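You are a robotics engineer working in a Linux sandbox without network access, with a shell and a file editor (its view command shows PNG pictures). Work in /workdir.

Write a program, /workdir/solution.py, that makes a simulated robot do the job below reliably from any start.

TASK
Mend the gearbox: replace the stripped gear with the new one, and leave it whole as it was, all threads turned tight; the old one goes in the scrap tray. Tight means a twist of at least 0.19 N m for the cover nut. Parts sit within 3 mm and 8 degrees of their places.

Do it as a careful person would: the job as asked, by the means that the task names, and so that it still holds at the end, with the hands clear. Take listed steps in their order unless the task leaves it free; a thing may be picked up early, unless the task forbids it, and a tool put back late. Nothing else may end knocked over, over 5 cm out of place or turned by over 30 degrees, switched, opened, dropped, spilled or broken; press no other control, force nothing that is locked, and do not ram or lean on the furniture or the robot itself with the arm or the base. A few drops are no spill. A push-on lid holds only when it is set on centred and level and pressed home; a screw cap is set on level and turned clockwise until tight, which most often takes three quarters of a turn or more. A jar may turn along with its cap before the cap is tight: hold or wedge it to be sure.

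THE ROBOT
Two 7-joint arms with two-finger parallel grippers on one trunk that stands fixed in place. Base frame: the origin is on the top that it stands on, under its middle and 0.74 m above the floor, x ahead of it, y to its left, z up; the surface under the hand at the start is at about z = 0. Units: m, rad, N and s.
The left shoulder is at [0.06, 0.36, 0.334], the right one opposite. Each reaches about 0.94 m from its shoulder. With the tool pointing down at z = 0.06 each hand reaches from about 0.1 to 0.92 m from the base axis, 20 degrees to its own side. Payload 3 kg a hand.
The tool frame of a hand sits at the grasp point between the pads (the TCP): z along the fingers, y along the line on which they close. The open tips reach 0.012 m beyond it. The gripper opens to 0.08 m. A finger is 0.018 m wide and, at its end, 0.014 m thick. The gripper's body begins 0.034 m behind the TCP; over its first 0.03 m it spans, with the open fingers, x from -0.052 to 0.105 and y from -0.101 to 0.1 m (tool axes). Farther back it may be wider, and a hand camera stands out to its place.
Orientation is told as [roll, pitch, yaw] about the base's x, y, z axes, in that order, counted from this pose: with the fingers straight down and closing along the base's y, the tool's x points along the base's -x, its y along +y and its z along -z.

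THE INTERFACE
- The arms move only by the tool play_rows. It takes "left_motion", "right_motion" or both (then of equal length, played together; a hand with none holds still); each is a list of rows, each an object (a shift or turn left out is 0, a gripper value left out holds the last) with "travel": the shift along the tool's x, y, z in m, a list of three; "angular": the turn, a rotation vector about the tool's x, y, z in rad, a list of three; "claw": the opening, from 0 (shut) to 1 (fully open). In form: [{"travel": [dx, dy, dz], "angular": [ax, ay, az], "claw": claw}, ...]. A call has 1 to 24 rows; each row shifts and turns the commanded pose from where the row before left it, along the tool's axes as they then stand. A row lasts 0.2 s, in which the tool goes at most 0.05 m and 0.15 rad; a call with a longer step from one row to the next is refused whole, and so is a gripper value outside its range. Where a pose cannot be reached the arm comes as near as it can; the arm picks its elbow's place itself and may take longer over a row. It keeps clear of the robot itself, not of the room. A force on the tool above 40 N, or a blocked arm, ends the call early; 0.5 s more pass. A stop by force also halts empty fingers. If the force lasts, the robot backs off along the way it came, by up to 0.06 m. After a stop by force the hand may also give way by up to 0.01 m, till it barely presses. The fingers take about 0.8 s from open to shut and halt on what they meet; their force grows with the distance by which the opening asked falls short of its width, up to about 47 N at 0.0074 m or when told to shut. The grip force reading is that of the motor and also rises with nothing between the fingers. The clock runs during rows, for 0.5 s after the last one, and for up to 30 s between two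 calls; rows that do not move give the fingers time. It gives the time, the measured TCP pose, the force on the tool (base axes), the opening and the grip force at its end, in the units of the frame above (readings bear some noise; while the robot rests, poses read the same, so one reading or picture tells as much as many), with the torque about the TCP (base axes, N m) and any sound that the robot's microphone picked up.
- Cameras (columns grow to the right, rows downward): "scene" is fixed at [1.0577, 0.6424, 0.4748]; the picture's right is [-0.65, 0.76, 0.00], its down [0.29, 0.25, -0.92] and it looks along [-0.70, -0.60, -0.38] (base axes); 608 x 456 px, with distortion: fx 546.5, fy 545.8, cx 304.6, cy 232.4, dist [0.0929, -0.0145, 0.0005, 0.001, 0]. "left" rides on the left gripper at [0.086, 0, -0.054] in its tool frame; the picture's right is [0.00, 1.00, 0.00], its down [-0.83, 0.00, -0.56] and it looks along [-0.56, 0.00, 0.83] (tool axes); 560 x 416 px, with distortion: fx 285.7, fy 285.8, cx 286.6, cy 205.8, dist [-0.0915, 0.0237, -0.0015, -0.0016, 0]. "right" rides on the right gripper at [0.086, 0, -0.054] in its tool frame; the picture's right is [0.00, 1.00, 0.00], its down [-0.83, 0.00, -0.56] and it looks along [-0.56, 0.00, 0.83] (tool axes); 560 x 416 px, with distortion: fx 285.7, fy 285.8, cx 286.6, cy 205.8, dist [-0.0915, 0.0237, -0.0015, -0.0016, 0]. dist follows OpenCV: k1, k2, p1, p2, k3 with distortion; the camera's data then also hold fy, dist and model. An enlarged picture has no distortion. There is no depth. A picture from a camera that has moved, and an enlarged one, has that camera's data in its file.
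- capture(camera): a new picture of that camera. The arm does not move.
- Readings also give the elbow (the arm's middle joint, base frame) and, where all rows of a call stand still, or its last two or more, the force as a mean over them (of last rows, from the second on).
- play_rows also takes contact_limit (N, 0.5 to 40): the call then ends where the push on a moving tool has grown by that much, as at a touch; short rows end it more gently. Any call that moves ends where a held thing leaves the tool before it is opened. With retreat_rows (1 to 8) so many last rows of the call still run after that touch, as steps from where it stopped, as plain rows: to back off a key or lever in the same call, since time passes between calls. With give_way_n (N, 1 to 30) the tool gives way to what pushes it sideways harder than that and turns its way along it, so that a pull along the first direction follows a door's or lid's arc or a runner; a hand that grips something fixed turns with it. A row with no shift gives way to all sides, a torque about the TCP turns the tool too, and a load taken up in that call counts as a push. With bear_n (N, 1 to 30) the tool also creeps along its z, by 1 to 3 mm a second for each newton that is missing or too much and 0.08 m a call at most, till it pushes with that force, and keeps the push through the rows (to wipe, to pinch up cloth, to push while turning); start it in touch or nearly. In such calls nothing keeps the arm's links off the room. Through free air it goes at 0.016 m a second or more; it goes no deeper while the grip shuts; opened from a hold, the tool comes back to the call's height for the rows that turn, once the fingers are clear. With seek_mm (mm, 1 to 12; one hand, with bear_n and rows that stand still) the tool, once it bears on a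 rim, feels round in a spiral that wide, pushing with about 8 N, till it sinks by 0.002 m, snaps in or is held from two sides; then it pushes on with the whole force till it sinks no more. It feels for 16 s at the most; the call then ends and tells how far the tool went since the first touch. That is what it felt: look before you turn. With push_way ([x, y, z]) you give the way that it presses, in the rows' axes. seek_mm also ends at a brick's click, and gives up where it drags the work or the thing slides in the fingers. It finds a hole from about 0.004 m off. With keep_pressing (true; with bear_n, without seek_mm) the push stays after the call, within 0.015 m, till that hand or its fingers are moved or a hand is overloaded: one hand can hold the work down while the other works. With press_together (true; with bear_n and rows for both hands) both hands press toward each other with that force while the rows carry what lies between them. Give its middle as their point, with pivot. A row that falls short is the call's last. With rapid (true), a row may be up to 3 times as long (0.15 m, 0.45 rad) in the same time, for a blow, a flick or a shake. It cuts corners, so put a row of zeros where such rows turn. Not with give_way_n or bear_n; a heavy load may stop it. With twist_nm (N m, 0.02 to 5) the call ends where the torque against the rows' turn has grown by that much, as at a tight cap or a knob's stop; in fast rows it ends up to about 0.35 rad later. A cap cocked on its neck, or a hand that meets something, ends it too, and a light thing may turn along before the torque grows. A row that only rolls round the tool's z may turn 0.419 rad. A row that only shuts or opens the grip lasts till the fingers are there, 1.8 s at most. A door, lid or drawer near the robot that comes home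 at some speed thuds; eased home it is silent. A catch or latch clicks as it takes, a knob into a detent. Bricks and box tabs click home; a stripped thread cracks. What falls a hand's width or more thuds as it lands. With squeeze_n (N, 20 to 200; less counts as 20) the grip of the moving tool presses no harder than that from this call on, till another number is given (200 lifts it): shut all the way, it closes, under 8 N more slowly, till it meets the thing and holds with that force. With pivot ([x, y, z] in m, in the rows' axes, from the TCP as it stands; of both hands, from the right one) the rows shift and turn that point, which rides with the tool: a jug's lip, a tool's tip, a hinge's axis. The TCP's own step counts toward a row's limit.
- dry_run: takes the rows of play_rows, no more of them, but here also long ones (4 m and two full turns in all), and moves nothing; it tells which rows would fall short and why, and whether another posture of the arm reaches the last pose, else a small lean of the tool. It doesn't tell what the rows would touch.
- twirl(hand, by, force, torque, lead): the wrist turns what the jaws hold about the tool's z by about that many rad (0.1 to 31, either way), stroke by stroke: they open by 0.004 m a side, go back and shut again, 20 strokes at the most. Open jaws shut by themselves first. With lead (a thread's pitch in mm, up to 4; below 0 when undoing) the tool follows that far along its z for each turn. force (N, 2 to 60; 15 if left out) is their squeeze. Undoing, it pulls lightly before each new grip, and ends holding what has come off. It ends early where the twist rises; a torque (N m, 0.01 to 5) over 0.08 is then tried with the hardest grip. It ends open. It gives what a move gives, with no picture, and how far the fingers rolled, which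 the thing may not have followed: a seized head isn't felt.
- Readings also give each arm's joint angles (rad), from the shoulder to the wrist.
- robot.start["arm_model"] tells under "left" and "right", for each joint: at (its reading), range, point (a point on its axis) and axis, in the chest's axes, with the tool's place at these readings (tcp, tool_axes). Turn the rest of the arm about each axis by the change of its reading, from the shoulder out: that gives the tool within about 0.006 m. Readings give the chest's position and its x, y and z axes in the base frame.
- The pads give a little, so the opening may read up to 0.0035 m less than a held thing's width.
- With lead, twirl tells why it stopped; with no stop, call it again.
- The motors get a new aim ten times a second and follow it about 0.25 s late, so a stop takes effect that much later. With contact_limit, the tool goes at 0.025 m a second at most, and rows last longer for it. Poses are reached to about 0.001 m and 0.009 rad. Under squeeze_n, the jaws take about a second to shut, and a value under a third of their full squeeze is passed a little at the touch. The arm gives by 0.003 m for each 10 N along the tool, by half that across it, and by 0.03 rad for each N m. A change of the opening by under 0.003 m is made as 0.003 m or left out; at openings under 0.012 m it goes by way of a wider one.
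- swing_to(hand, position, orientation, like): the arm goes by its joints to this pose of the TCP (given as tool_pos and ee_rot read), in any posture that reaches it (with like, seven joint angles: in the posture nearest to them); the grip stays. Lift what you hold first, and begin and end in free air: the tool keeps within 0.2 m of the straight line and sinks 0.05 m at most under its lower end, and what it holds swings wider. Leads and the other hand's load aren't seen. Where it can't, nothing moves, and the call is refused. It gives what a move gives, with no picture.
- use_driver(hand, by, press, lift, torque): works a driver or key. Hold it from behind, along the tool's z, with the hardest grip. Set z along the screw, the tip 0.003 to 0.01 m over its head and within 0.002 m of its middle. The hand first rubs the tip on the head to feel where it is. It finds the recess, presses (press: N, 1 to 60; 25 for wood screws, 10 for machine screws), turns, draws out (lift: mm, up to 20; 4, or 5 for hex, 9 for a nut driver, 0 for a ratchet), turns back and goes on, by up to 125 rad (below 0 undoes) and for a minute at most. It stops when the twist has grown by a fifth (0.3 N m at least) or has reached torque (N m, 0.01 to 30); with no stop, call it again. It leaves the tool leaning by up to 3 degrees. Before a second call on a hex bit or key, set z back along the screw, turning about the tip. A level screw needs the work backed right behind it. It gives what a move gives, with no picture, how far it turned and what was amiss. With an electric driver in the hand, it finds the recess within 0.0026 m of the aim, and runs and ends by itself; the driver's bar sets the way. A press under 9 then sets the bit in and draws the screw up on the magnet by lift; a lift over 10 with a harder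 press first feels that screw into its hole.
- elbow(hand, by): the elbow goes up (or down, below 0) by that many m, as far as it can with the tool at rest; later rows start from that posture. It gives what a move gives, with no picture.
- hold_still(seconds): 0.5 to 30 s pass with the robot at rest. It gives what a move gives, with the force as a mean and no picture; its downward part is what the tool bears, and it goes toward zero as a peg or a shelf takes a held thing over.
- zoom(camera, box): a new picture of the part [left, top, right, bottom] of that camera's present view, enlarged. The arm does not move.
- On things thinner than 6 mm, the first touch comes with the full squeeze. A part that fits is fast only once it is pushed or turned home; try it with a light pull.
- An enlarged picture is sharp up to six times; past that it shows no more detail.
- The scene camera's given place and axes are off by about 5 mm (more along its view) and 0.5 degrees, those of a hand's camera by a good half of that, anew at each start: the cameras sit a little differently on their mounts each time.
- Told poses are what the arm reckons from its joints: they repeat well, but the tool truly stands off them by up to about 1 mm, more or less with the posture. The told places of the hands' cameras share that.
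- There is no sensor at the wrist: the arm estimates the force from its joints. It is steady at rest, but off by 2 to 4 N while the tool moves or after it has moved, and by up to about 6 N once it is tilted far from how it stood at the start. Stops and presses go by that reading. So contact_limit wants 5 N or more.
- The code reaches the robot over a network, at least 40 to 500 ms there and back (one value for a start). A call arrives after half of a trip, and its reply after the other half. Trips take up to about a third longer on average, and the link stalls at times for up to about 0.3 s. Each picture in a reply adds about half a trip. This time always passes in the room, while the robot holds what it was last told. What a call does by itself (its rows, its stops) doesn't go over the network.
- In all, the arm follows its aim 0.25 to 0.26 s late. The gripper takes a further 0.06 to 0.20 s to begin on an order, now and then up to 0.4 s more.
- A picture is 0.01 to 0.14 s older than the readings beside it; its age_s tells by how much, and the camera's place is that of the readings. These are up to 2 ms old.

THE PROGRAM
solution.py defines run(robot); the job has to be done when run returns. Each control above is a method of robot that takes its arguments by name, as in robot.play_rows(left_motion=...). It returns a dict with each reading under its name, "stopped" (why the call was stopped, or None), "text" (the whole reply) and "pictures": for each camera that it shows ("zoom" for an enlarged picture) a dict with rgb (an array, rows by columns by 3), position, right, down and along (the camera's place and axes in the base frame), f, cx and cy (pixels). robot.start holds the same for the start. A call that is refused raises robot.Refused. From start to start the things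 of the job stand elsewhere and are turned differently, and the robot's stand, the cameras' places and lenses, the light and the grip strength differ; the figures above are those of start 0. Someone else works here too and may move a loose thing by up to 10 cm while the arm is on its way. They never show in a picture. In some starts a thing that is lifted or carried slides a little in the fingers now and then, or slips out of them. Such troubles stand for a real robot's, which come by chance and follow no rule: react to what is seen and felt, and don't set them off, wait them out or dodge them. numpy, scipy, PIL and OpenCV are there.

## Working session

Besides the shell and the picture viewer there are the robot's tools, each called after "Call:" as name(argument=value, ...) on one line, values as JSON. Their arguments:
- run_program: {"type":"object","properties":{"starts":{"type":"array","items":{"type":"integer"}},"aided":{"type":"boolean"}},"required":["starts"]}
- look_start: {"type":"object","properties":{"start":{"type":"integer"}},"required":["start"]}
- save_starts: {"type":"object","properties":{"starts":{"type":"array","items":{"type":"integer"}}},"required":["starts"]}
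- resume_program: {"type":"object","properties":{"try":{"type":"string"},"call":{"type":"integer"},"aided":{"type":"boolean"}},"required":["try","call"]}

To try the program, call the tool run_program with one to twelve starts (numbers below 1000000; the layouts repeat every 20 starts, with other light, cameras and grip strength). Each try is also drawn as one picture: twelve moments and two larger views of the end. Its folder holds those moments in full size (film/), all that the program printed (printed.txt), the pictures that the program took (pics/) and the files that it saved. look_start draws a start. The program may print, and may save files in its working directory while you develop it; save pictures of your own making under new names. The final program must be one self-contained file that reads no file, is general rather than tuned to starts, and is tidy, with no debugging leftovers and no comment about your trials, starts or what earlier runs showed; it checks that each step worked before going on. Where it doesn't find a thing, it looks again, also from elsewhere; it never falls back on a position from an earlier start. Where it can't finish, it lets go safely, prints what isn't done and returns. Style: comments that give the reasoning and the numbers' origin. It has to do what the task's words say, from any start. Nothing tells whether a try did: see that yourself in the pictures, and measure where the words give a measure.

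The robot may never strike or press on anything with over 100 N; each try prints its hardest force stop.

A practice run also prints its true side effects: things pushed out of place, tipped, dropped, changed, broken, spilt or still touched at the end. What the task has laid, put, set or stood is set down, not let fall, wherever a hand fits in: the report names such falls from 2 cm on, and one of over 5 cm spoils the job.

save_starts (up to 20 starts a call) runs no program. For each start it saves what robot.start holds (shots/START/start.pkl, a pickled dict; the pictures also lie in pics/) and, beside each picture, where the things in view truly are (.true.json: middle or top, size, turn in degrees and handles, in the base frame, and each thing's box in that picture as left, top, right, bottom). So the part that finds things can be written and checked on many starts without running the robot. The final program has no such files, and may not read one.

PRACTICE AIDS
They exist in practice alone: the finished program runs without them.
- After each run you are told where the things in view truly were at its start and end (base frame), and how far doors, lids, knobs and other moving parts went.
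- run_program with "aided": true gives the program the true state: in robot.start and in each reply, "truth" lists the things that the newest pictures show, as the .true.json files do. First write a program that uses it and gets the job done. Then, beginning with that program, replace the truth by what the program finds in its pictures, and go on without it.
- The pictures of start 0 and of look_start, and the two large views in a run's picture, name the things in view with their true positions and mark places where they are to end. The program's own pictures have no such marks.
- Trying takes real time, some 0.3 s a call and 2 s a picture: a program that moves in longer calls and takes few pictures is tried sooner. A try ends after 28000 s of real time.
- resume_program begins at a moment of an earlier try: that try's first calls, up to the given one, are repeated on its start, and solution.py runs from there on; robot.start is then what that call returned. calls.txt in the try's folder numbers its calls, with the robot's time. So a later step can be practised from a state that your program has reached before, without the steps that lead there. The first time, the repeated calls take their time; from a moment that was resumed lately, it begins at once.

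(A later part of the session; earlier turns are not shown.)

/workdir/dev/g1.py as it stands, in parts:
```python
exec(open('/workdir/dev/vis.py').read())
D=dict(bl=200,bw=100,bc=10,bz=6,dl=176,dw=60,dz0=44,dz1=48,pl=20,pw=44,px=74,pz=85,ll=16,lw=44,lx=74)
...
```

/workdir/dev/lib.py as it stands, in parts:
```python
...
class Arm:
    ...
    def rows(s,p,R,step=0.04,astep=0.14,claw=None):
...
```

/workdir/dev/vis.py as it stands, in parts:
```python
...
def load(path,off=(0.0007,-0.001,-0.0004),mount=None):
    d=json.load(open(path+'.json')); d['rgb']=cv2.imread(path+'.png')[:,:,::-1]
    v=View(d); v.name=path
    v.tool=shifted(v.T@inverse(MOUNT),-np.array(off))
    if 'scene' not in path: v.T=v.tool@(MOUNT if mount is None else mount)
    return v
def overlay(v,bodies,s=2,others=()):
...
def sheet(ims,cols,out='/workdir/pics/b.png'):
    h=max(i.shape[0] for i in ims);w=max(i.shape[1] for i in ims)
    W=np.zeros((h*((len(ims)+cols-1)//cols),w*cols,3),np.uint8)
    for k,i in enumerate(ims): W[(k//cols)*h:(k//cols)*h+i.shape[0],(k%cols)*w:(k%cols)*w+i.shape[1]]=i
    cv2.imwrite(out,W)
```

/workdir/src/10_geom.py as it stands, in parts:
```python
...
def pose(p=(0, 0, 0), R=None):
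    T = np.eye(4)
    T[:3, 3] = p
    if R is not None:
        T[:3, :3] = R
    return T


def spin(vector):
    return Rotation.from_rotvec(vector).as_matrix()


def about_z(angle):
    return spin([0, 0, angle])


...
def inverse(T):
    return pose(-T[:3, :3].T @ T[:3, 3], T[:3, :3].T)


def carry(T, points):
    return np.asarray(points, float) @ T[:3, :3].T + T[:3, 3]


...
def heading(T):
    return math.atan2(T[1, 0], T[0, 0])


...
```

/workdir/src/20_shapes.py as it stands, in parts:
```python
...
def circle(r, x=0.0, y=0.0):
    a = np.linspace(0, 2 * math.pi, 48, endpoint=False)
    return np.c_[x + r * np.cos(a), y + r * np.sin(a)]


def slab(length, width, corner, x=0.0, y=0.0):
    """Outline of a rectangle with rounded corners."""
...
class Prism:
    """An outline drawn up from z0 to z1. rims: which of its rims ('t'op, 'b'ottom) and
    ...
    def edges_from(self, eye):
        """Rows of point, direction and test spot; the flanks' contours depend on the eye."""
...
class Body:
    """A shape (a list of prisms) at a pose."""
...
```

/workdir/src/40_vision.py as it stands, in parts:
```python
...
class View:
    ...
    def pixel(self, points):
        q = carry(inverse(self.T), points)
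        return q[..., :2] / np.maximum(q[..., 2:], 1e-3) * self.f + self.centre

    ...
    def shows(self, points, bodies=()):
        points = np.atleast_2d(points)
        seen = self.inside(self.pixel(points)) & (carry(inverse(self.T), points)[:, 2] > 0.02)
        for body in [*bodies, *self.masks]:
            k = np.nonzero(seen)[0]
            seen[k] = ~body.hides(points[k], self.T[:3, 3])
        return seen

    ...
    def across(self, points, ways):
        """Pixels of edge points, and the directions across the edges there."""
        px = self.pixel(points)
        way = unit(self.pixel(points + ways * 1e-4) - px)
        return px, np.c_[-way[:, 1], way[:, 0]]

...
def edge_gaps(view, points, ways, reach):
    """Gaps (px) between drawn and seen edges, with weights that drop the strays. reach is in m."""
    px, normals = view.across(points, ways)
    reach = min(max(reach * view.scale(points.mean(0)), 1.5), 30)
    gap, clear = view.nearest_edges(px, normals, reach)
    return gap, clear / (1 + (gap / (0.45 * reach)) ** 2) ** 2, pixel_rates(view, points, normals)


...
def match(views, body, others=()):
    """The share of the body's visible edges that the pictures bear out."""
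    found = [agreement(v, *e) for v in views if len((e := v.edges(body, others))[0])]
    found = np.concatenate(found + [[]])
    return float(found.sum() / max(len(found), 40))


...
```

View /workdir/pics/b.png

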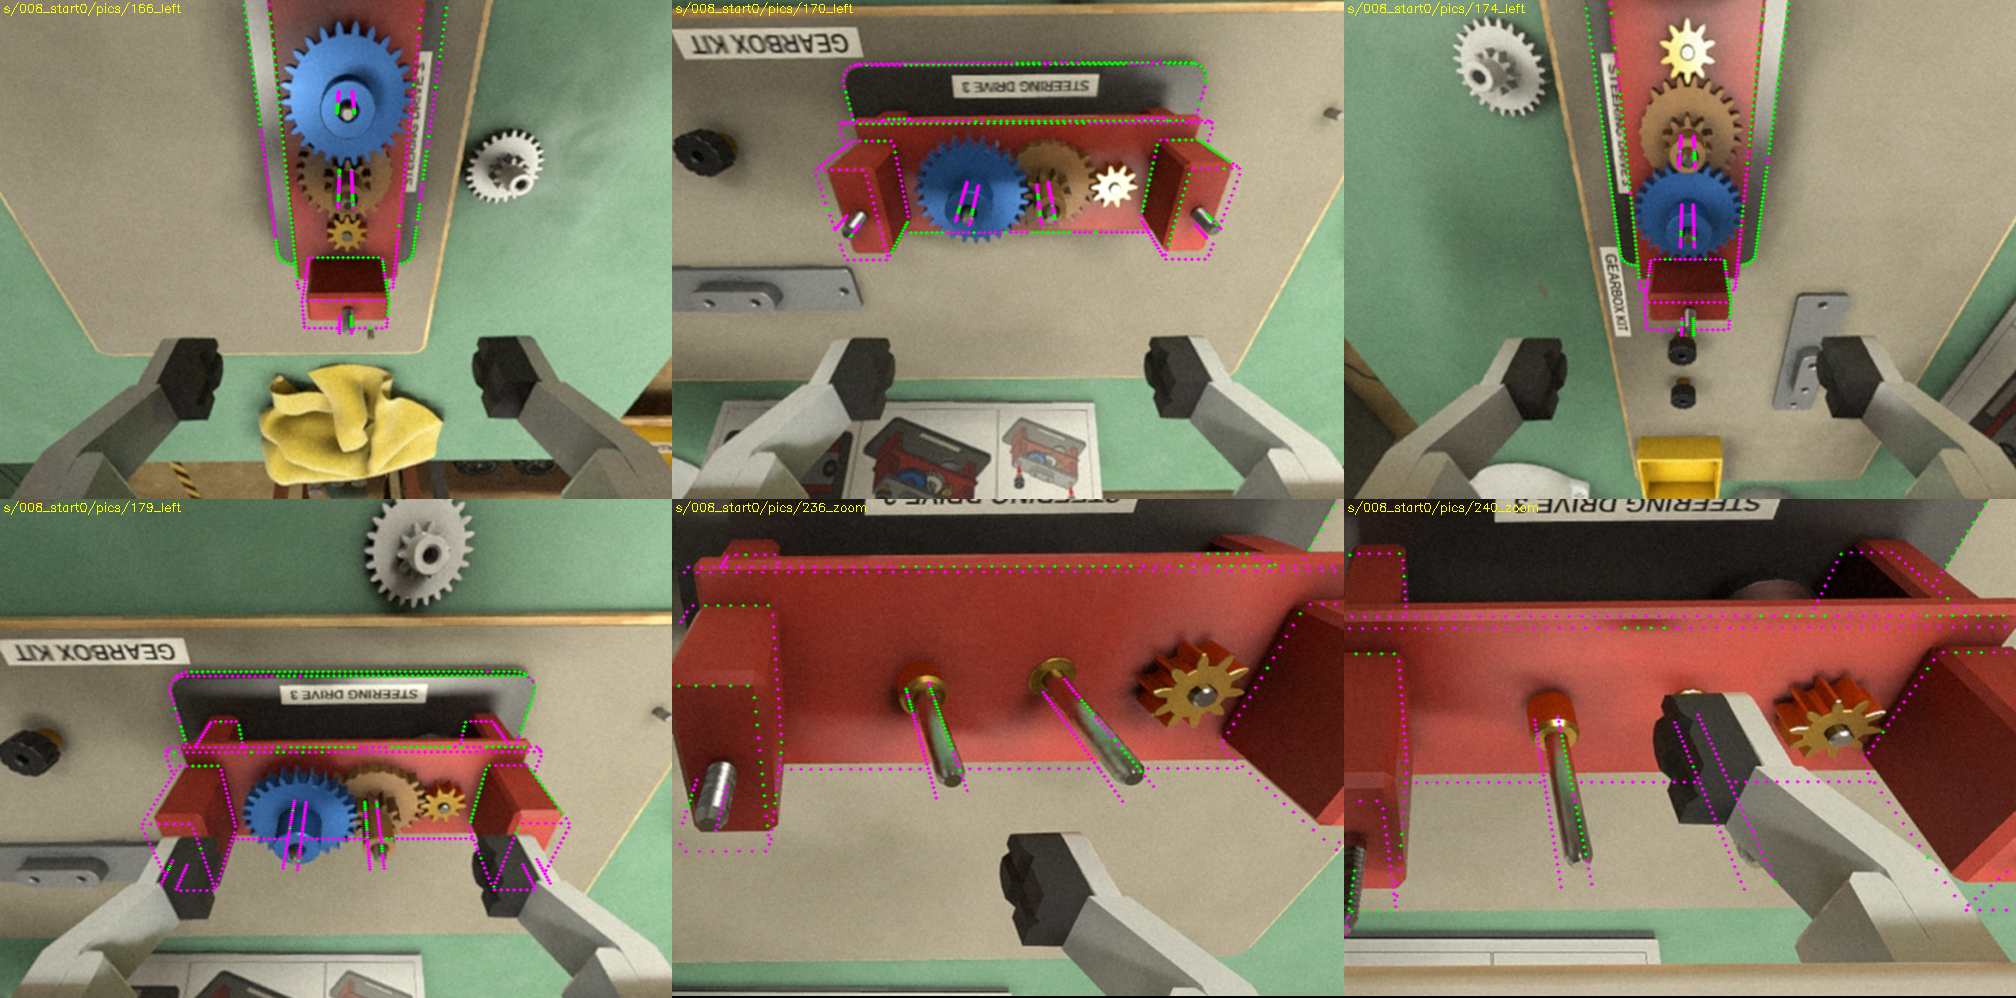

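```bash
cd /workdir; cat > dev/ba.py <<'E'
exec(open('/workdir/dev/vis.py').read())
def finger_masks(tool,w):
    out=[]
    for s in (1,-1):
        o=np.array([(w/2-2.5,13),(w/2+15,13),(w/2+17,-8),(w/2+42,-36),(w/2+42,-45),(w/2+8,-45),(w/2+8,-22),(w/2-2.5,-11)])*[s,1]
        out.append(Prism(o,-11,11,rims=''))
    out.append(Prism(np.array([(-101,-33),(101,-33),(101,-70),(-101,-70)]),-52,31,rims=''))
    return [Body(out,tool@pose(R=np.array([[0,0,1],[1,0,0],[0,1,0.]])))]
def mount_of(D): return MOUNT@pose(np.array([D['cx'],D['cy'],D['cz']])*MM,spin(np.array([D['crx'],D['cry'],D['crz']])*0.01))
def bundle(D,keys,build,views,reaches=(3,2,1.5,1,0.7,0.5,0.4,0.4),verbose=True):
    """build(D,view)->bodies"""
    def geo(D,cache):
        res=[]
        for v in views:
            T=v.tool@mount_of(D); bs=build(D,v,cache); rows=[]
            for b in bs:
                eye=carry(inverse(b.T),T[:3,3])
                r=np.vstack([p.edges_from(eye) for p in b.shape])
                rows.append(np.c_[carry(b.T,r[:,:3]),r[:,3:6]@b.T[:3,:3].T,carry(b.T,r[:,6:])])
            res.append((T,bs,np.vstack(rows)))
        return res
    for reach in reaches:
        G=geo(D,{}); obs=[]
        for v,(T,bs,r) in zip(views,G):
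            v.T=T; k=np.nonzero(v.shows(r[:,6:],bs))[0]
            px,n=v.across(r[k,:3],r[k,3:6]); gap,w,_=edge_gaps(v,r[k,:3],r[k,3:6],reach*MM)
            obs.append((k,px,n,gap,w))
        J=[]
        for key in keys:
            for h in (1e-3,-1e-3,1e-5,-1e-5):
                G2=geo({**D,key:D[key]+h},{})
                if all(len(a[2])==len(b[2]) for a,b in zip(G,G2)): break
            col=[]
            for v,(T,bs,r),(k,px,n,gap,w) in zip(views,G2,obs):
                v.T=T; c=((v.pixel(r[k,:3])-px)*n).sum(1)/h; c[np.abs(c)>100]=0; col.append(c)
            J.append(np.concatenate(col))
        J=np.array(J).T; gap=np.concatenate([o[3] for o in obs]); w=np.concatenate([o[4] for o in obs])
        H=J.T@(J*w[:,None])+np.eye(len(keys))*2
        st=np.linalg.solve(H,J.T@(gap*w))
        for key,s in zip(keys,st): D[key]+=s
        if verbose: print(reach,'rms',round(float(np.sqrt((gap**2*w).sum()/w.sum())),3),'w',round(w.mean(),3),'step',round(np.abs(st).max(),3))
    for v in views: v.T=v.tool@mount_of(D)
    sd=np.sqrt(np.diag(np.linalg.inv(H)))
    print(', '.join(f'{k}={D[k]:.2f}'+(f'(±{s:.2f})' if s>0.1 else '') for k,s in zip(keys,sd)))
    return D
def P6(D,k): return pose(np.array([D[k+'x'],D[k+'y'],D[k+'z']])*MM,spin(np.array([D.get(k+'rx',0),D.get(k+'ry',0),0])*0.01)@about_z(math.radians(D[k+'a'])))
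E
cat > dev/g2.py <<'E'
exec(open('/workdir/dev/ba.py').read())
D=dict(cx=0,cy=0,cz=0,crx=0,cry=0,crz=0,Fx=590,Fy=113.7,Fz=11,Fa=0,
 bl=200,bw=100,bc=10,bz=6,dl=168,dw=60,dz0=42,dz1=47,pl=18,pw=42,px=73,pz=85,ll=16,lw=42,lx=73,sr=3,st=74,s1=9,s2=-27,shr=2.7,
 mx=43,ma=0,mz0=49,mz1=58,c1z=50,c2z=59.5,cr=5)
PIN=lambda D:cog(10,[(D['p0'],D['ph0']),(9.4,D['ph1']),(10.4,D['ph2']),(D['p3'],D['ph3'])])
D.update(p0=7.5,ph0=1.3,ph1=1.35,ph2=1.05,p3=11.6,ph3=0.4)
def frame(D):
    g=type('o',(),D)
    s=[Prism(slab(g.bl,g.bw,g.bc),0,g.bz,3),Prism(slab(g.dl,g.dw,1),g.dz0,g.dz1,3)]
    for k in (-1,1):
        s+=[Prism(slab(g.pl,g.pw,1,k*g.px),g.dz1,g.pz,3),Prism(slab(g.ll,g.lw,1,k*g.lx),g.bz,g.dz0,3,'bu'),Prism(circle(g.sr,k*g.st),g.pz,98,1.5,'u')]
    s+=[Prism(circle(g.shr,g.s1),g.c1z,86,1.5,'u'),Prism(circle(g.shr,g.s2),g.c2z,86,1.5,'u')]
    s+=[Prism(circle(g.cr,g.s1),g.dz1,g.c1z,1.5,'tu'),Prism(circle(g.cr,g.s2),g.dz1,g.c2z,1.5,'tu')]
    return s
blob=[Prism(circle(28,-27),58,68,rims=''),Prism(circle(11,-27),58,85,rims=''),Prism(circle(26,9),49,59,rims=''),Prism(circle(12,9),58,85,rims='')]
def build(D,v,c):
    if 'f' not in c: c['f']=frame(D); c['p']=[Prism(PIN(D),D['mz0'],D['mz1'],0.8,'t')]
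    F=P6(D,'F'); return [Body(c['f'],F),Body(c['p'],F@pose([D['mx']*MM,0,0],about_z(math.radians(D['ma']))))]
P='/workdir/runs/008_start0/pics/'
vs=[]
for n in '166_left 170_left 174_left 179_left 165_zoom 169_zoom 173_zoom 178_zoom 233_left 237_left 241_left 246_left 232_zoom 236_zoom 240_zoom 245_zoom'.split():
    v=load(P+n); v.masks=finger_masks(v.tool,80)+([Body(blob,pose([0.59,0.1137,0.011]))] if int(n[:3])<200 else []); vs.append(v)
if __name__=='__main__':
    cam='cx cy cz crx cry crz Fx Fy Fa'.split()
    bundle(D,cam+'dl dz0 dz1 pl pw px dw'.split(),build,vs,(3,3,2,2,1.5,1))
    best=max((match(vs,build({**D,'ma':a},None,{})[1]),a) for a in range(0,36,3)); print(best); D['ma']=best[1]
    bundle(D,cam+'bc bz dl dw dz0 dz1 pl pw px pz ll lw lx sr st s1 s2 shr mx ma mz1 c1z c2z cr p0 ph0 ph1 ph2 p3 ph3'.split(),build,vs,(1.5,1,1,0.7,0.5,0.4,0.4))
    json.dump(D,open('/workdir/dev/D1.json','w'))
    sheet([overlay(v,build(D,v,{}),1.2) for v in [vs[i] for i in (1,5,7,12,13,14)]],3)
E
time python3 dev/g2.py
```

```text
3 rms 1.929 w 0.406 step 0.863
3 rms 1.662 w 0.476 step 0.453
2 rms 1.162 w 0.428 step 0.261
2 rms 1.119 w 0.446 step 0.311
1.5 rms 0.89 w 0.396 step 0.196
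1 rms 0.657 w 0.317 step 0.111
cx=-1.33, cy=0.68, cz=-0.92, crx=0.18, cry=0.43, crz=0.19, Fx=590.49, Fy=113.70, Fa=0.47, dl=166.88(±0.15), dz0=42.55, dz1=46.82, pl=18.90, pw=42.59, px=73.58, dw=61.81
(0.2594106091326043, 3)
1.5 rms 0.84 w 0.42 step 0.669
1 rms 0.614 w 0.348 step 0.357
1 rms 0.598 w 0.356 step 0.256
0.7 rms 0.469 w 0.305 step 0.141
0.5 rms 0.407 w 0.285 step 0.112
0.4 rms 0.398 w 0.286 step 0.12
0.4 rms 0.393 w 0.292 step 0.133
cx=-1.43, cy=-0.05(±0.12), cz=-0.64(±0.14), crx=-0.10, cry=0.45, crz=0.30, Fx=590.62, Fy=113.67, Fa=0.38, bc=10.03(±0.24), bz=6.40(±0.16), dl=167.34(±0.18), dw=62.20, dz0=42.27(±0.15), dz1=46.48(±0.14), pl=18.71, pw=42.80, px=73.63, pz=84.03(±0.17), ll=16.18(±0.26), lw=43.78(±0.29), lx=73.27(±0.14), sr=3.01, st=74.25, s1=9.06, s2=-27.10, shr=2.90, mx=43.09, ma=2.83(±0.20), mz1=56.86(±0.15), c1z=49.15(±0.30), c2z=58.27(±0.25), cr=5.11, p0=7.26, ph0=1.27, ph1=1.21, ph2=0.89, p3=11.27, ph3=0.57(±0.14)
real	0m11.137s
user	0m11.788s
sys	0m0.182s
```

View /workdir/pics/b.png

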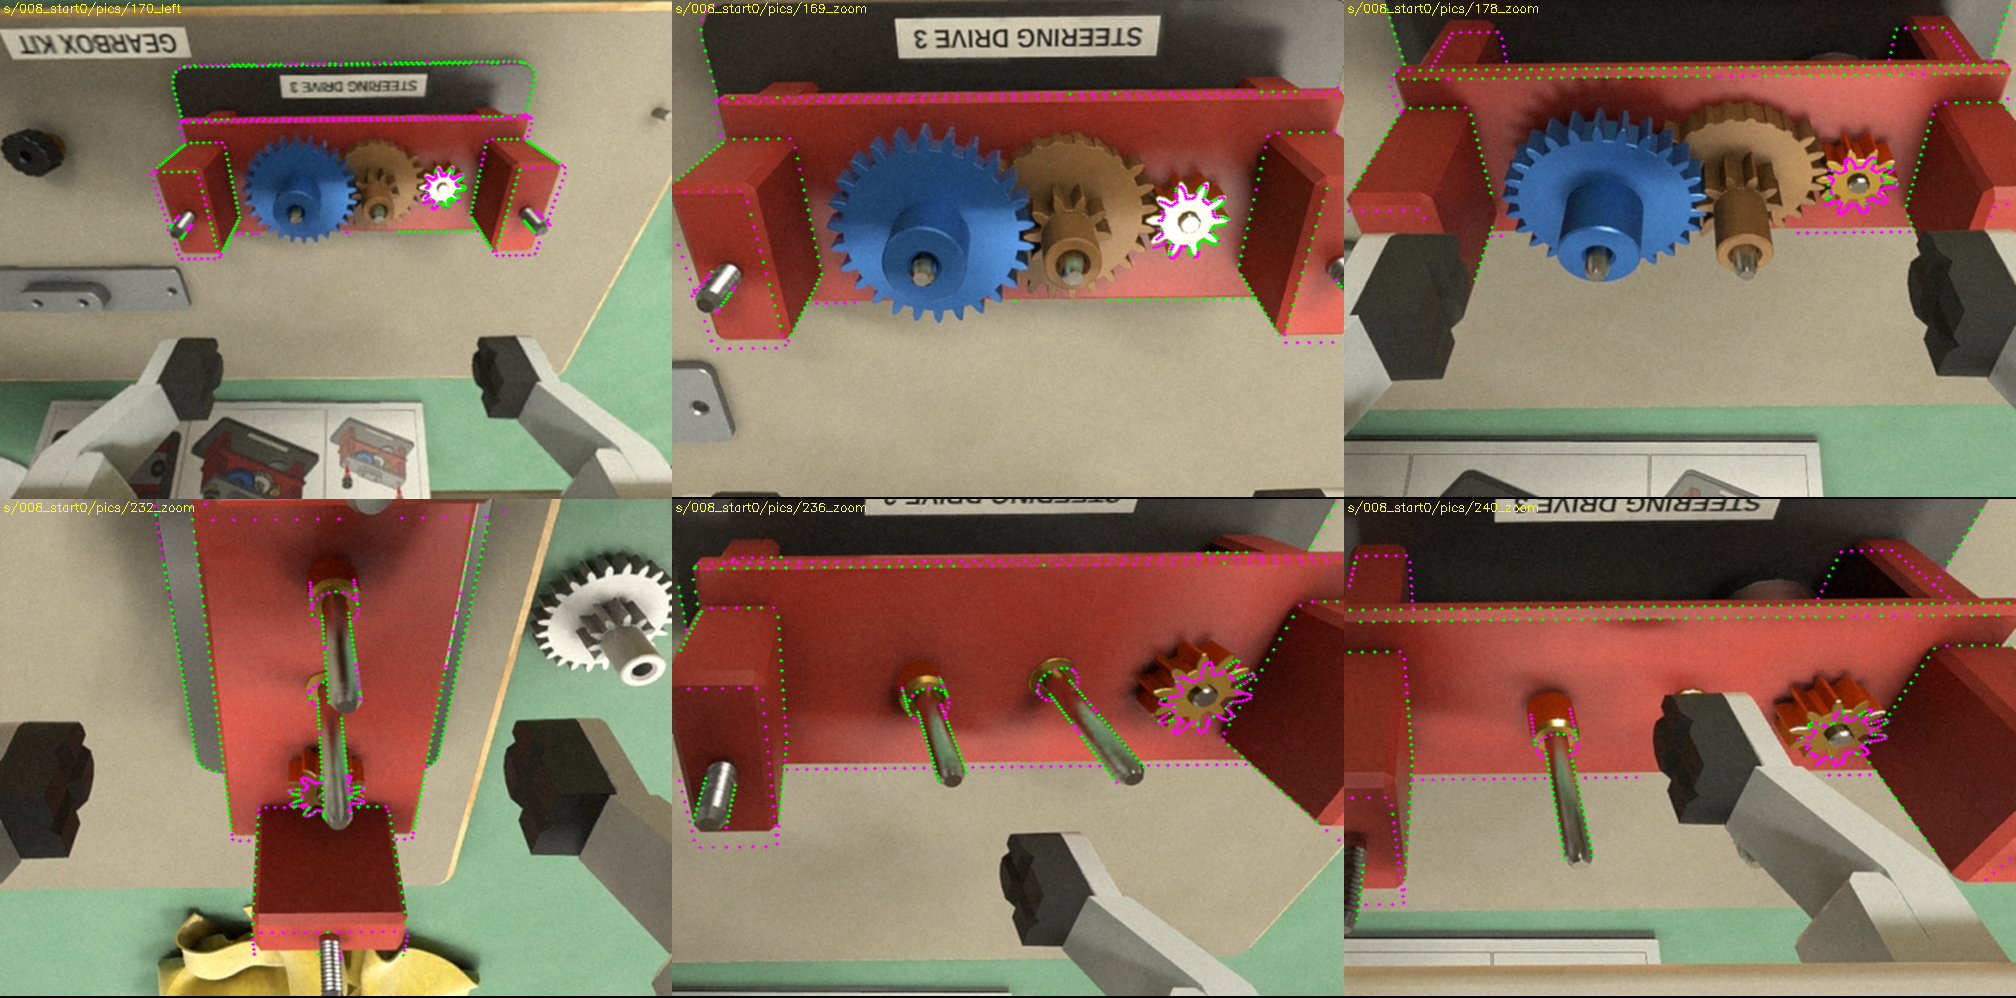

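```bash
cd /workdir; python3 - <<'E'
exec(open('/workdir/dev/g2.py').read().split("if __name__")[0])
cam='cx cy cz crx cry crz Fx Fy Fa'.split()
res=[]
for dz in (-4,-2,2,4):
    E=dict(D); m=MOUNT[:3,:3].T@np.array([0,0,-dz]); E.update(cx=m[0]-1.3,cy=m[1],cz=m[2],dl=168,dw=62,dz0=42,dz1=47,pl=19,pw=42)
    bundle(E,cam+'dz0 dz1 dw pw pl'.split(),build,vs,(3,2,2,1.5,1,0.7),False)
    s=match(vs,build(E,None,{})[0]); print(dz,s); res.append((s,E))
D=max(res,key=lambda r:r[0])[1]
best=max((match(vs,build({**D,'ma':a},None,{})[1]),a) for a in range(0,36,3)); print(best); D['ma']=best[1]
bundle(D,cam+'bc bz dl dw dz0 dz1 pl pw px ll lw lx sr st s1 s2 shr mx ma mz1 c1z c2z cr p0 ph0 ph1 ph2 p3 ph3'.split(),build,vs,(2,1.5,1,1,0.7,0.5,0.4,0.4))
json.dump(D,open('/workdir/dev/D1.json','w'))
sheet([overlay(v,build(D,v,{}),1.2) for v in [vs[i] for i in (1,5,7,12,13,14)]],3)
E
```

```text
cx=-1.01, cy=-1.24, cz=1.96, crx=0.31, cry=0.01, crz=0.19, Fx=590.33, Fy=113.73, Fa=0.13, dz0=43.38, dz1=45.79, dw=61.79, pw=43.06, pl=18.73
-4 0.3749427518292686
cx=-1.44, cy=-0.42, cz=0.35, crx=-0.03, cry=0.44, crz=0.00, Fx=590.50, Fy=113.74, Fa=0.40, dz0=41.25, dz1=45.90, dw=62.07, pw=42.96, pl=18.28
-2 0.493349916930353
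cx=-1.68, cy=1.85, cz=-1.14, crx=0.42, cry=0.64, crz=-0.03, Fx=590.46, Fy=113.79, Fa=0.57, dz0=42.50, dz1=45.25, dw=63.36, pw=42.71, pl=17.91
2 0.5480305162090237
cx=-1.36, cy=3.50, cz=-3.02, crx=0.68, cry=0.40, crz=0.08, Fx=590.45, Fy=113.66, Fa=0.44, dz0=45.06, dz1=47.13, dw=63.66, pw=42.51, pl=18.52
4 0.5345664412054931
(0.5139336835522944, 0)
2 rms 0.958 w 0.537 step 0.928
1.5 rms 0.743 w 0.51 step 0.351
1 rms 0.56 w 0.432 step 0.4
1 rms 0.544 w 0.447 step 0.367
0.7 rms 0.438 w 0.39 step 0.153
0.5 rms 0.381 w 0.368 step 0.106
0.4 rms 0.372 w 0.37 step 0.093
0.4 rms 0.369 w 0.375 step 0.08
cx=-1.49, cy=1.94, cz=-1.89, crx=0.40, cry=0.49, crz=0.13, Fx=590.54, Fy=113.79, Fa=0.45, bc=10.21(±0.25), bz=7.97(±0.10), dl=167.18(±0.15), dw=63.65, dz0=43.05, dz1=45.42, pl=18.09, pw=43.03, px=73.36, ll=14.99(±0.20), lw=43.65(±0.23), lx=73.55(±0.10), sr=3.04, st=74.01, s1=8.61, s2=-27.11, shr=2.93, mx=43.50, ma=-0.09(±0.12), mz1=57.22, c1z=49.00(±0.16), c2z=59.40(±0.17), cr=5.87, p0=7.57, ph0=1.46, ph1=1.16, ph2=0.91, p3=11.33, ph3=0.48
```

View /workdir/pics/b.png

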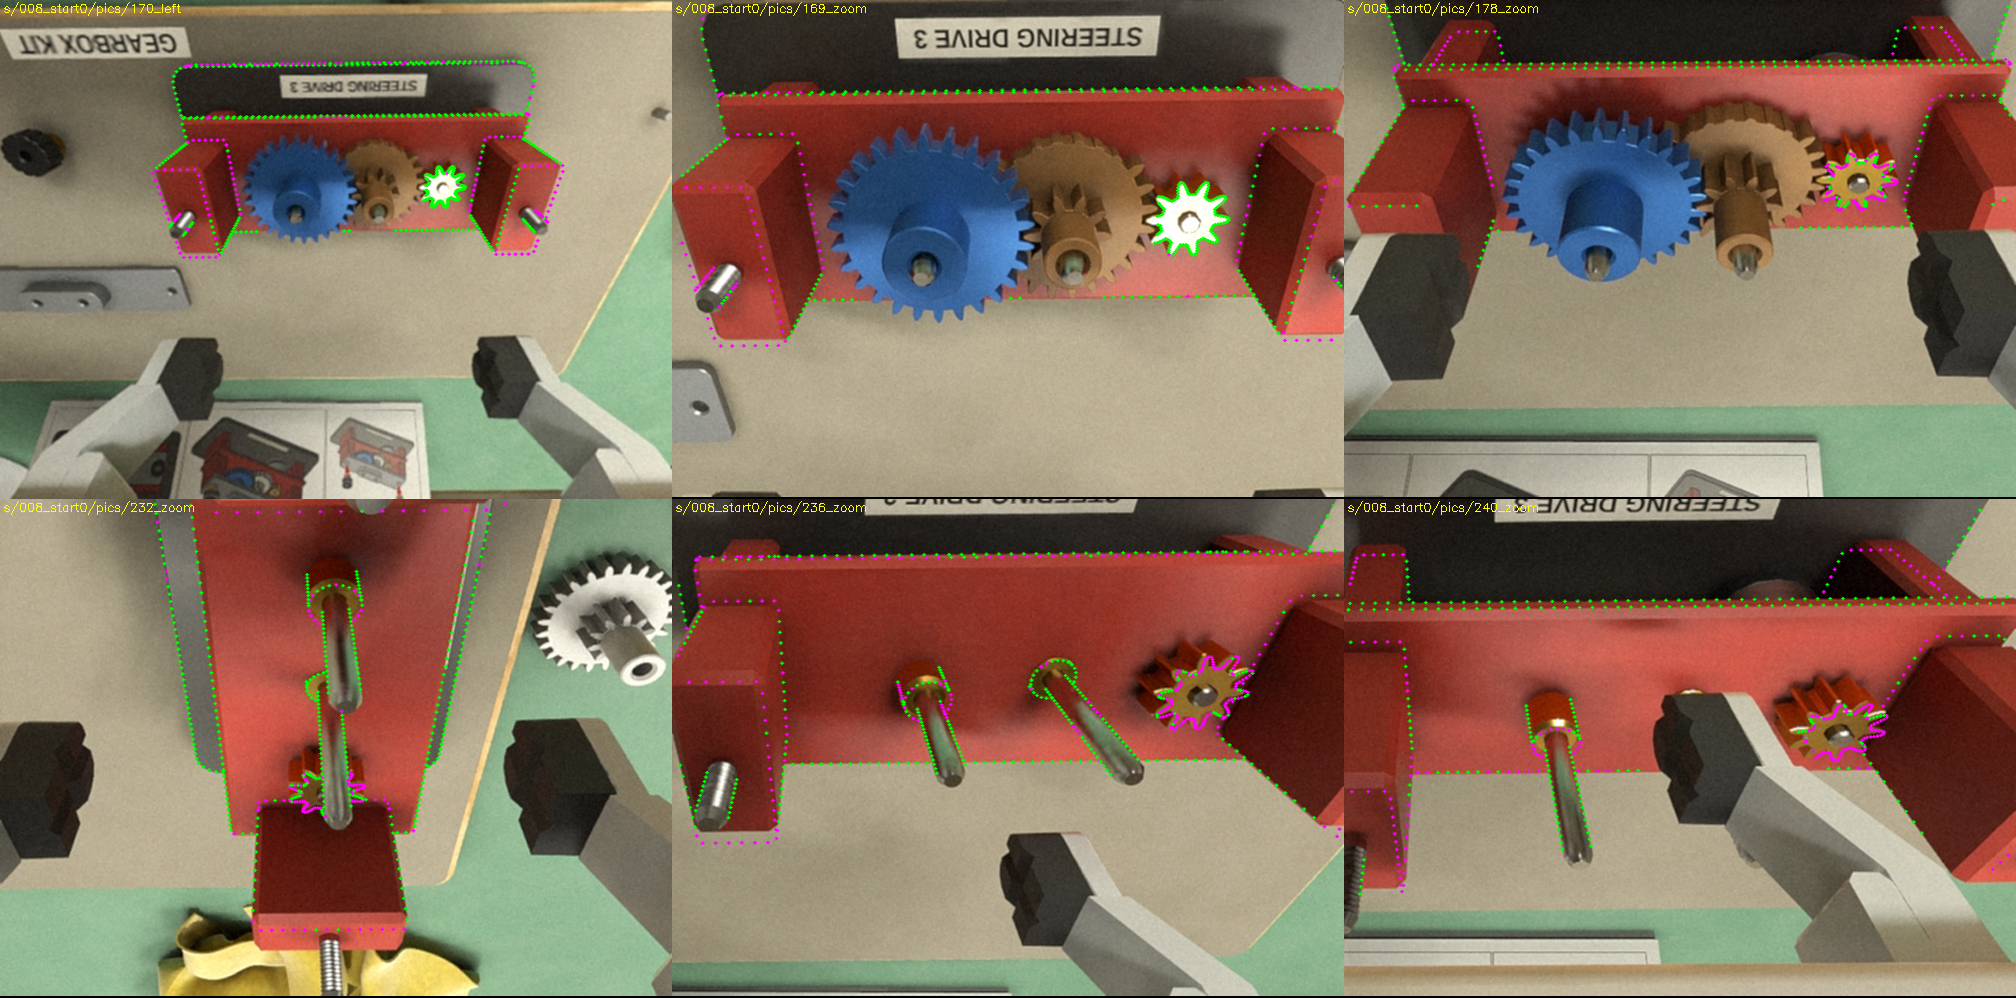

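```bash
cd /workdir; cat > dev/g3.py <<'E'
exec(open('/workdir/dev/g2.py').read().split("if __name__")[0])
D=json.load(open('/workdir/dev/D1.json'))
D.update(Nx=621,Ny=221,Nz=0,Na=-67,Ox=563.3,Oy=113.7,Oz=70.5,Oa=0,w0=21.5,wh0=1.5,wh1=1.25,wh2=0.9,w3=25.6,wh3=0.45,wz=8,npz=18,nhr=7,nz=34,nbr=3.3,
 o0=23.5,oh0=1.5,oh1=1.25,oh2=0.9,o3=27.6,oh3=0.45,oz=8,ohr=10,ot=24.5,obr=3.3,Qx=400,Qy=259.3,Qz=0,Qa=0,ch=1.5,dc=1.0,Na2=0)
def newgear(D):
    g=type('o',(),D)
    return [Prism(cog(24,[(g.w0,g.wh0),(23.4,g.wh1),(24.5,g.wh2),(g.w3,g.wh3)]),0,g.wz,1.0),Prism(PIN(D)@about_z(math.radians(g.Na2))[:2,:2].T,g.wz,g.npz,1.0,'t'),Prism(circle(g.nhr),g.npz,g.nz,1,'tu',[(circle(g.nbr),g.nz)])]
def outgear(D):
    g=type('o',(),D)
    return [Prism(cog(26,[(g.o0,g.oh0),(25.4,g.oh1),(26.5,g.oh2),(g.o3,g.oh3)]),0,g.oz,1.0),Prism(circle(g.ohr),g.oz,g.ot,1,'tu',[(circle(g.obr),g.ot)])]
def cham(l,w,c,x=0):
    return np.array([(l/2,w/2-c),(l/2-c,w/2),(c-l/2,w/2),(-l/2,w/2-c),(-l/2,c-w/2),(c-l/2,-w/2),(l/2-c,-w/2),(l/2,c-w/2)])+[x,0]
def frame(D):
    g=type('o',(),D)
    s=[Prism(slab(g.bl,g.bw,g.bc),0,g.bz,3),Prism(cham(g.dl,g.dw,g.dc),g.dz0,g.dz1,3)]
    for k in (-1,1):
        s+=[Prism(cham(g.pl,g.pw,g.ch,k*g.px),g.dz1,g.pz-g.ch,3,'tu'),Prism(cham(g.pl-2*g.ch,g.pw-2*g.ch,0.1,k*g.px),g.pz-g.ch,g.pz,3,'t'),Prism(cham(g.ll,g.lw,g.ch,k*g.lx),g.bz,g.dz0,3,'u'),Prism(circle(g.sr,k*g.st),g.pz,98,1.5,'u')]
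    s+=[Prism(circle(g.shr,g.s1),g.c1z,86,1.5,'u'),Prism(circle(g.shr,g.s2),g.c2z,86,1.5,'u')]
    s+=[Prism(circle(g.cr,g.s1),g.dz1,g.c1z,1.5,'tu'),Prism(circle(g.cr,g.s2),g.dz1,g.c2z,1.5,'tu')]
    return s
def build(D,v,c):
    if 'f' not in c: c['f']=frame(D); c['p']=[Prism(PIN(D),D['mz0'],D['mz1'],0.8,'t')]; c['n']=newgear(D); c['o']=outgear(D)
    F=P6(D,'F'); n=int(os.path.basename(v.name)[:3])
    out=[Body(c['f'],F),Body(c['p'],F@pose([D['mx']*MM,0,0],about_z(math.radians(D['ma'])))),Body(c['n'],P6(D,'N'))]
    out.append(Body(c['o'],P6(D,'O' if n<190 else 'Q')))
    return out
for v in vs:
    if len(v.masks)>1: v.masks[1]=Body(blob[2:],v.masks[1].T)
for n,w in (('251_zoom',32),('254_zoom',32),('200_zoom',40)):
    v=load(P+n); v.masks=finger_masks(v.tool,w); vs.append(v)
if __name__=='__main__':
  for v in vs: v.T=v.tool@mount_of(D)
  for key,idx,per in (('N',2,15),('O',3,13.85),('Q',3,13.85)):
    vv=[v for v in vs if key=='N' or (int(os.path.basename(v.name)[:3])<190)==(key=='O')]; best=[]
    for a in np.linspace(0,per,6)[:-1]:
        b=build({**D,key+'a':a},vv[0],{})[idx]; b.shape=b.shape[:1]+b.shape[-1:]; s=fit(vv,b,FLAT,1.5*MM); best.append((s,b.T))
    s,T=max(best,key=lambda x:x[0]); D[key+'x'],D[key+'y']=T[:2,3]/MM; D[key+'a']=math.degrees(heading(T)); print(key,s,T[:3,3],D[key+'a'])
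  best=max((match(vs[-3:-1],build({**D,'Na2':a},vs[0],{})[2]),a) for a in range(0,36,2)); print(best); D['Na2']=best[1]
  cam='cx cy cz crx cry crz Fx Fy Fa Nx Ny Na Ox Oy Oa Oz Qx Qy Qa'.split()
  bundle(D,cam+'wz oz npz Na2 mz1 mx ma dz0 dz1 dw'.split(),build,vs,(2,1.5,1,1,1,0.7,0.7,0.7))
  bundle(D,cam+'Na2 wz oz npz nhr nz nbr ohr ot obr w0 wh0 wh1 wh2 w3 wh3 o0 oh0 oh1 oh2 o3 oh3 ch bc bz dl dw dz0 dz1 pl pw px pz ll lw lx sr st s1 s2 shr mx ma mz1 c1z c2z cr p0 ph0 ph1 ph2 p3 ph3'.split(),build,vs,(1.5,1,1,0.7,0.5,0.4,0.4))
  json.dump(D,open('/workdir/dev/D2.json','w'))
  sheet([overlay(v,build(D,v,{}),1.2) for v in [vs[i] for i in (5,7,13,16,17,18)]],3)
E
python3 dev/g3.py
```

```text
N 0.3483683709496992 [0.6209 0.2215 0.    ] 14.404428906264027
O 0.5295887948061684 [0.564  0.114  0.0705] 7.5052571895913
Q 0.45259660919932443 [0.3999 0.2591 0.    ] 7.227223716433109
(0.4574183115364415, 24)
2 rms 1.135 w 0.502 step 0.462
1.5 rms 0.855 w 0.484 step 0.542
1 rms 0.612 w 0.425 step 0.278
1 rms 0.584 w 0.441 step 0.241
1 rms 0.568 w 0.452 step 0.217
0.7 rms 0.466 w 0.402 step 0.144
0.7 rms 0.459 w 0.409 step 0.114
0.7 rms 0.456 w 0.414 step 0.092
cx=-0.97, cy=2.34, cz=-3.72, crx=0.32, cry=0.09, crz=0.50, Fx=590.54, Fy=113.72, Fa=0.14, Nx=621.10, Ny=221.30, Na=15.39, Ox=563.64, Oy=114.04, Oa=7.05, Oz=70.18, Qx=400.05, Qy=259.05, Qa=6.89, wz=7.49, oz=7.74, npz=17.96, Na2=25.45(±0.14), mz1=57.27, mx=43.87, ma=-0.01(±0.10), dz0=44.72, dz1=46.40, dw=64.31
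1.5 rms 0.679 w 0.576 step 1.045
1 rms 0.509 w 0.519 step 0.503
1 rms 0.487 w 0.538 step 0.412
0.7 rms 0.405 w 0.492 step 0.28
0.5 rms 0.368 w 0.465 step 0.17
0.4 rms 0.356 w 0.462 step 0.102
0.4 rms 0.354 w 0.465 step 0.108
cx=-0.98, cy=1.88, cz=-4.29, crx=-0.01, cry=0.09, crz=0.54, Fx=590.47, Fy=113.76, Fa=0.13, Nx=621.08, Ny=221.31, Na=15.34, Ox=563.55, Oy=114.01, Oa=7.00, Oz=70.36, Qx=399.98, Qy=259.04, Qa=6.87, Na2=25.35(±0.12), wz=7.58, oz=7.69, npz=18.03, nhr=7.17, nz=33.33, nbr=3.26, ohr=10.49, ot=23.84, obr=3.38, w0=21.66, wh0=1.45, wh1=1.37, wh2=1.08, w3=25.72, wh3=0.41, o0=23.61, oh0=1.38, oh1=1.29, oh2=1.03, o3=27.67, oh3=0.40, ch=2.01, bc=10.34(±0.22), bz=10.09, dl=168.31(±0.13), dw=64.59, dz0=44.96, dz1=46.32, pl=19.98, pw=43.90, px=74.08, pz=84.61, ll=15.35(±0.66), lw=43.60(±0.64), lx=74.26(±0.49), sr=2.99, st=74.24, s1=9.29, s2=-26.94, shr=2.93, mx=44.06, ma=0.04(±0.10), mz1=57.47, c1z=49.27(±0.16), c2z=58.26(±0.10), cr=6.09, p0=7.74, ph0=1.45, ph1=1.29, ph2=1.06, p3=11.67, ph3=0.45
```

View /workdir/pics/b.png

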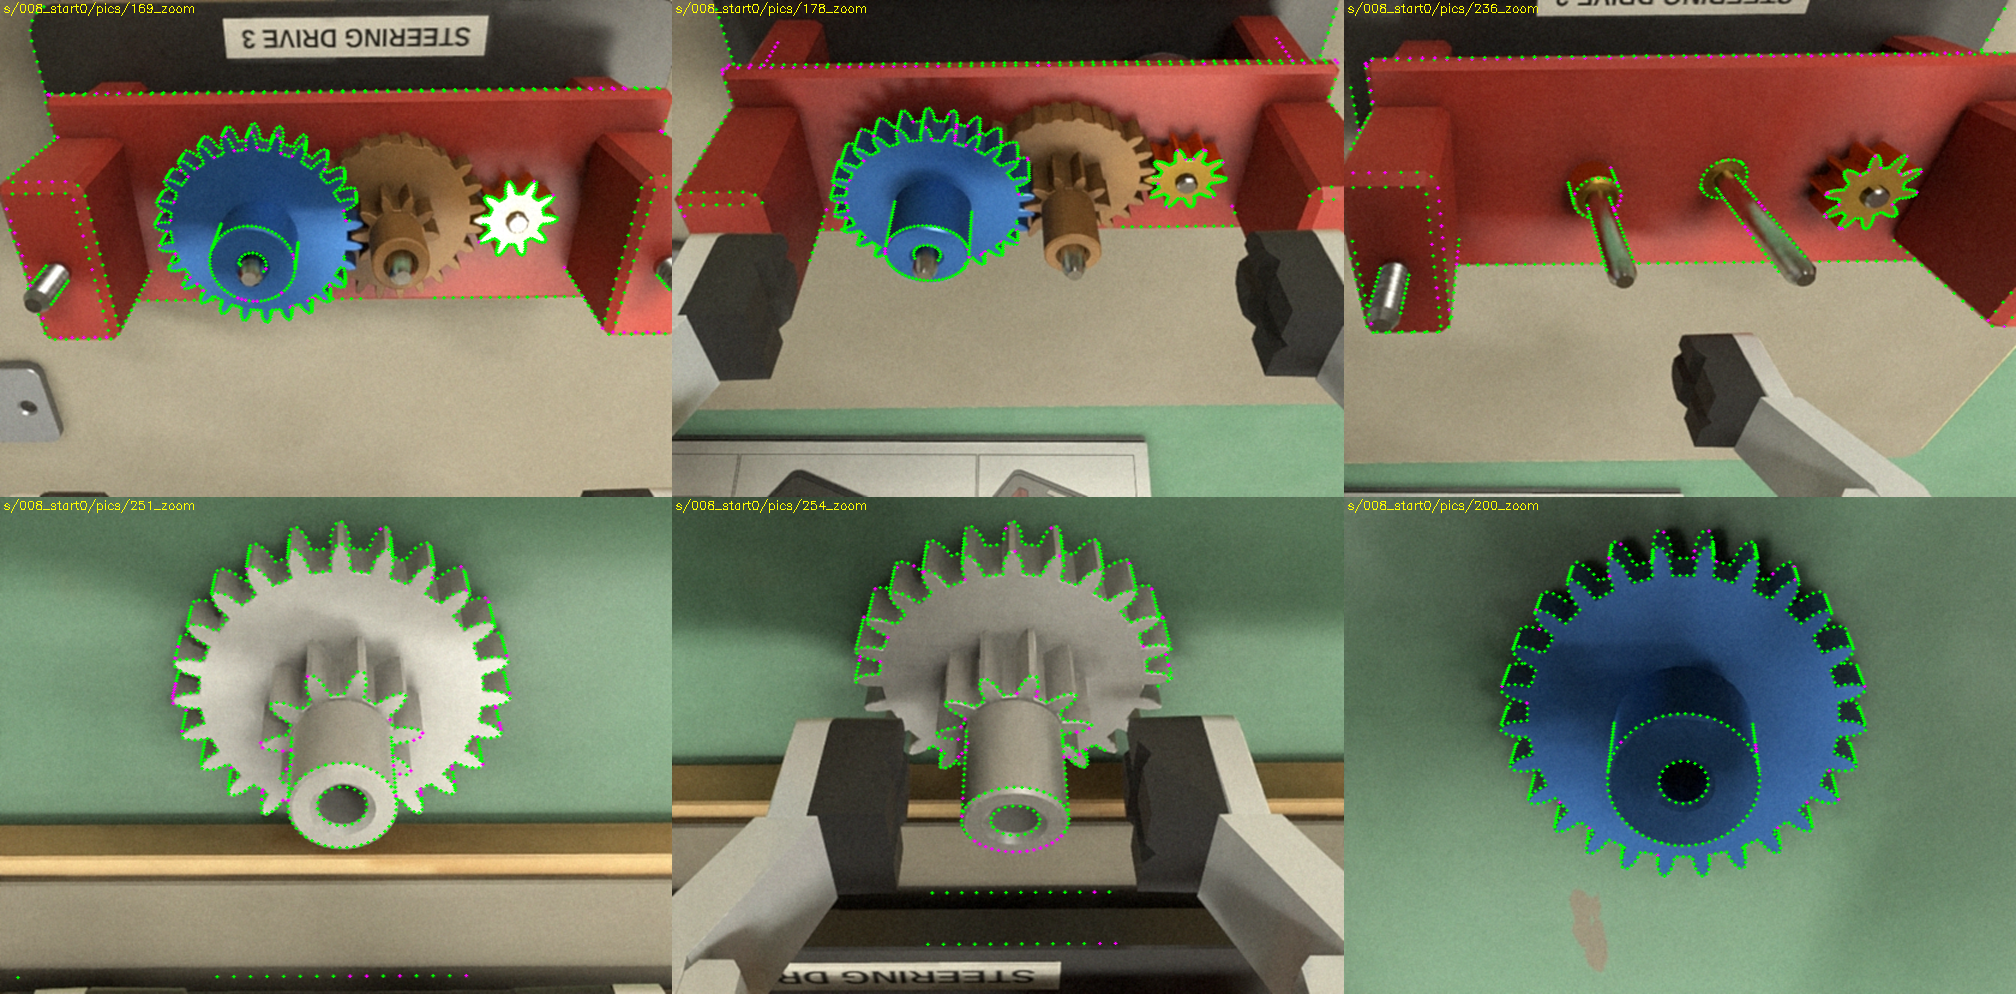

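```bash
cd /workdir; cat > dev/g4.py <<'E'
exec(open('/workdir/dev/g3.py').read().split("if __name__")[0])
D=json.load(open('/workdir/dev/D2.json'))
D.update(kr=12.5,kn=11.4,kz0=10,kz1=24,kc=7,kh=3.2,cl=168,cw=44,cc=5,cz1=6,bol=58,bow=22,box=-9,boz=19,h1=4.2,h2=3.2,h2c=4)
def knob(D,n=12):
    a=np.linspace(-1,1,7)[:-1]; r=D['kn']+(D['kr']-D['kn'])*(1-a**2)
    t=np.concatenate([(k+a/2)*2*np.pi/n for k in range(n)]); r=np.tile(r,n)
    return np.c_[r*np.cos(t),r*np.sin(t)]
def nut(D): return [Prism(circle(D['kc']),0,D['kz0'],1,'bu'),Prism(knob(D),D['kz0'],D['kz1'],1,'tbu',[(circle(D['kh']),D['kz1'])])]
def cover(D):
    g=type('o',(),D)
    return [Prism(slab(g.cl,g.cw,g.cc),0,g.cz1,2,'tb',[(circle(g.h1,74),g.cz1),(circle(g.h1,-74),g.cz1)]),Prism(slab(g.bol,g.bow,g.bow/2-0.1,g.box),g.cz1,g.boz,2,'tu',[(circle(g.h2,9.4),g.boz),(circle(g.h2,-27),g.boz)])]
P7='/workdir/runs/007_start0/pics/';P2='/workdir/runs/002_start0/pics/';P3='/workdir/runs/003_start0/pics/'
M=mount_of(D)
def L(p,w):
    v=load(p,mount=M); v.masks=finger_masks(v.tool,w); return v
if __name__=='__main__':
  print(sorted(os.path.basename(f) for f in glob.glob(P7+'*.png')))
  nv=[L(P7+'131_zoom',48),L(P7+'133_left',48),L(P7+'155_left',40)]
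  D.update(Ax=330,Ay=120,Az=11,Aa=0)
  best=[]
  for a in range(0,30,5):
    b=Body(nut(D),P6({**D,'Aa':a},'A')); best.append((fit(nv,b,FLAT),b.T))
  s,T=max(best,key=lambda x:x[0]); print(s,T[:3,3]); D['Ax'],D['Ay']=T[:2,3]/MM; D['Aa']=math.degrees(heading(T))
  bn=lambda D,v,c:[Body(nut(D),P6(D,'A'))]
  bundle(D,'Ax Ay Aa kr kn kz0 kz1 kc kh'.split(),bn,nv,(1.5,1,1,0.7,0.5,0.4,0.4),False)
  cv=[L(P7+'140_left',40),L(P7+'142_left',40),L(P7+'155_left',40)]+[vs[1],vs[2]]
  for v in cv: v.T=v.tool@M
  D.update(Cx=590.5,Cy=113.7,Cz=96,Ca=0,Ex=369,Ey=0,Ez=11,Ea=0)
  bc=lambda D,v,c:[Body(cover(D),P6(D,'C' if ('140' in v.name or '142' in v.name) else 'E'))]
  bundle(D,'Cx Cy Ca Ex Ey Ea cl cw cc cz1 bol bow box boz h1 h2'.split(),bc,cv,(2,1.5,1,1,0.7,0.5,0.4,0.4),False)
  tv=[L(P+'222_left',14),L(P+'227_left',32),vs[2]]
  D.update(Tx=160,Ty=125,Tz=11,Ta=0,tl=108,tw=88,tz=28,tt=4,tc=3,tf=4)
  def tray(D): return [Prism(slab(D['tl'],D['tw'],D['tc']),0,D['tz'],3,'tbu',[(slab(D['tl']-2*D['tt'],D['tw']-2*D['tt'],1),D['tz'])])]
  bt=lambda D,v,c:[Body(tray(D),P6(D,'T'))]
  bundle(D,'Tx Ty Ta tl tw tz tt tc'.split(),bt,tv,(2,1.5,1,1,0.7,0.5),False)
  json.dump(D,open('/workdir/dev/D3.json','w'))
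  sheet([overlay(v,bn(D,v,{}),1.2) for v in nv[:1]]+[overlay(v,bc(D,v,{}),1.2) for v in cv[:3]]+[overlay(v,bt(D,v,{}),1.2) for v in tv[:2]],3)
E
python3 dev/g4.py
```

```text
Traceback (most recent call last):
  File "/workdir/dev/g4.py", line 1, in <module>
    exec(open('/workdir/dev/g3.py').read().split("if __name__")[0])
    ~~~~^^^^^^^^^^^^^^^^^^^^^^^^^^^^^^^^^^^^^^^^^^^^^^^^^^^^^^^^^^^
  File "<string>", line 1
    exec(open('/workdir/dev/g2.py').read().split("
                                                 ^
SyntaxError: unterminated string literal (detected at line 1)
```

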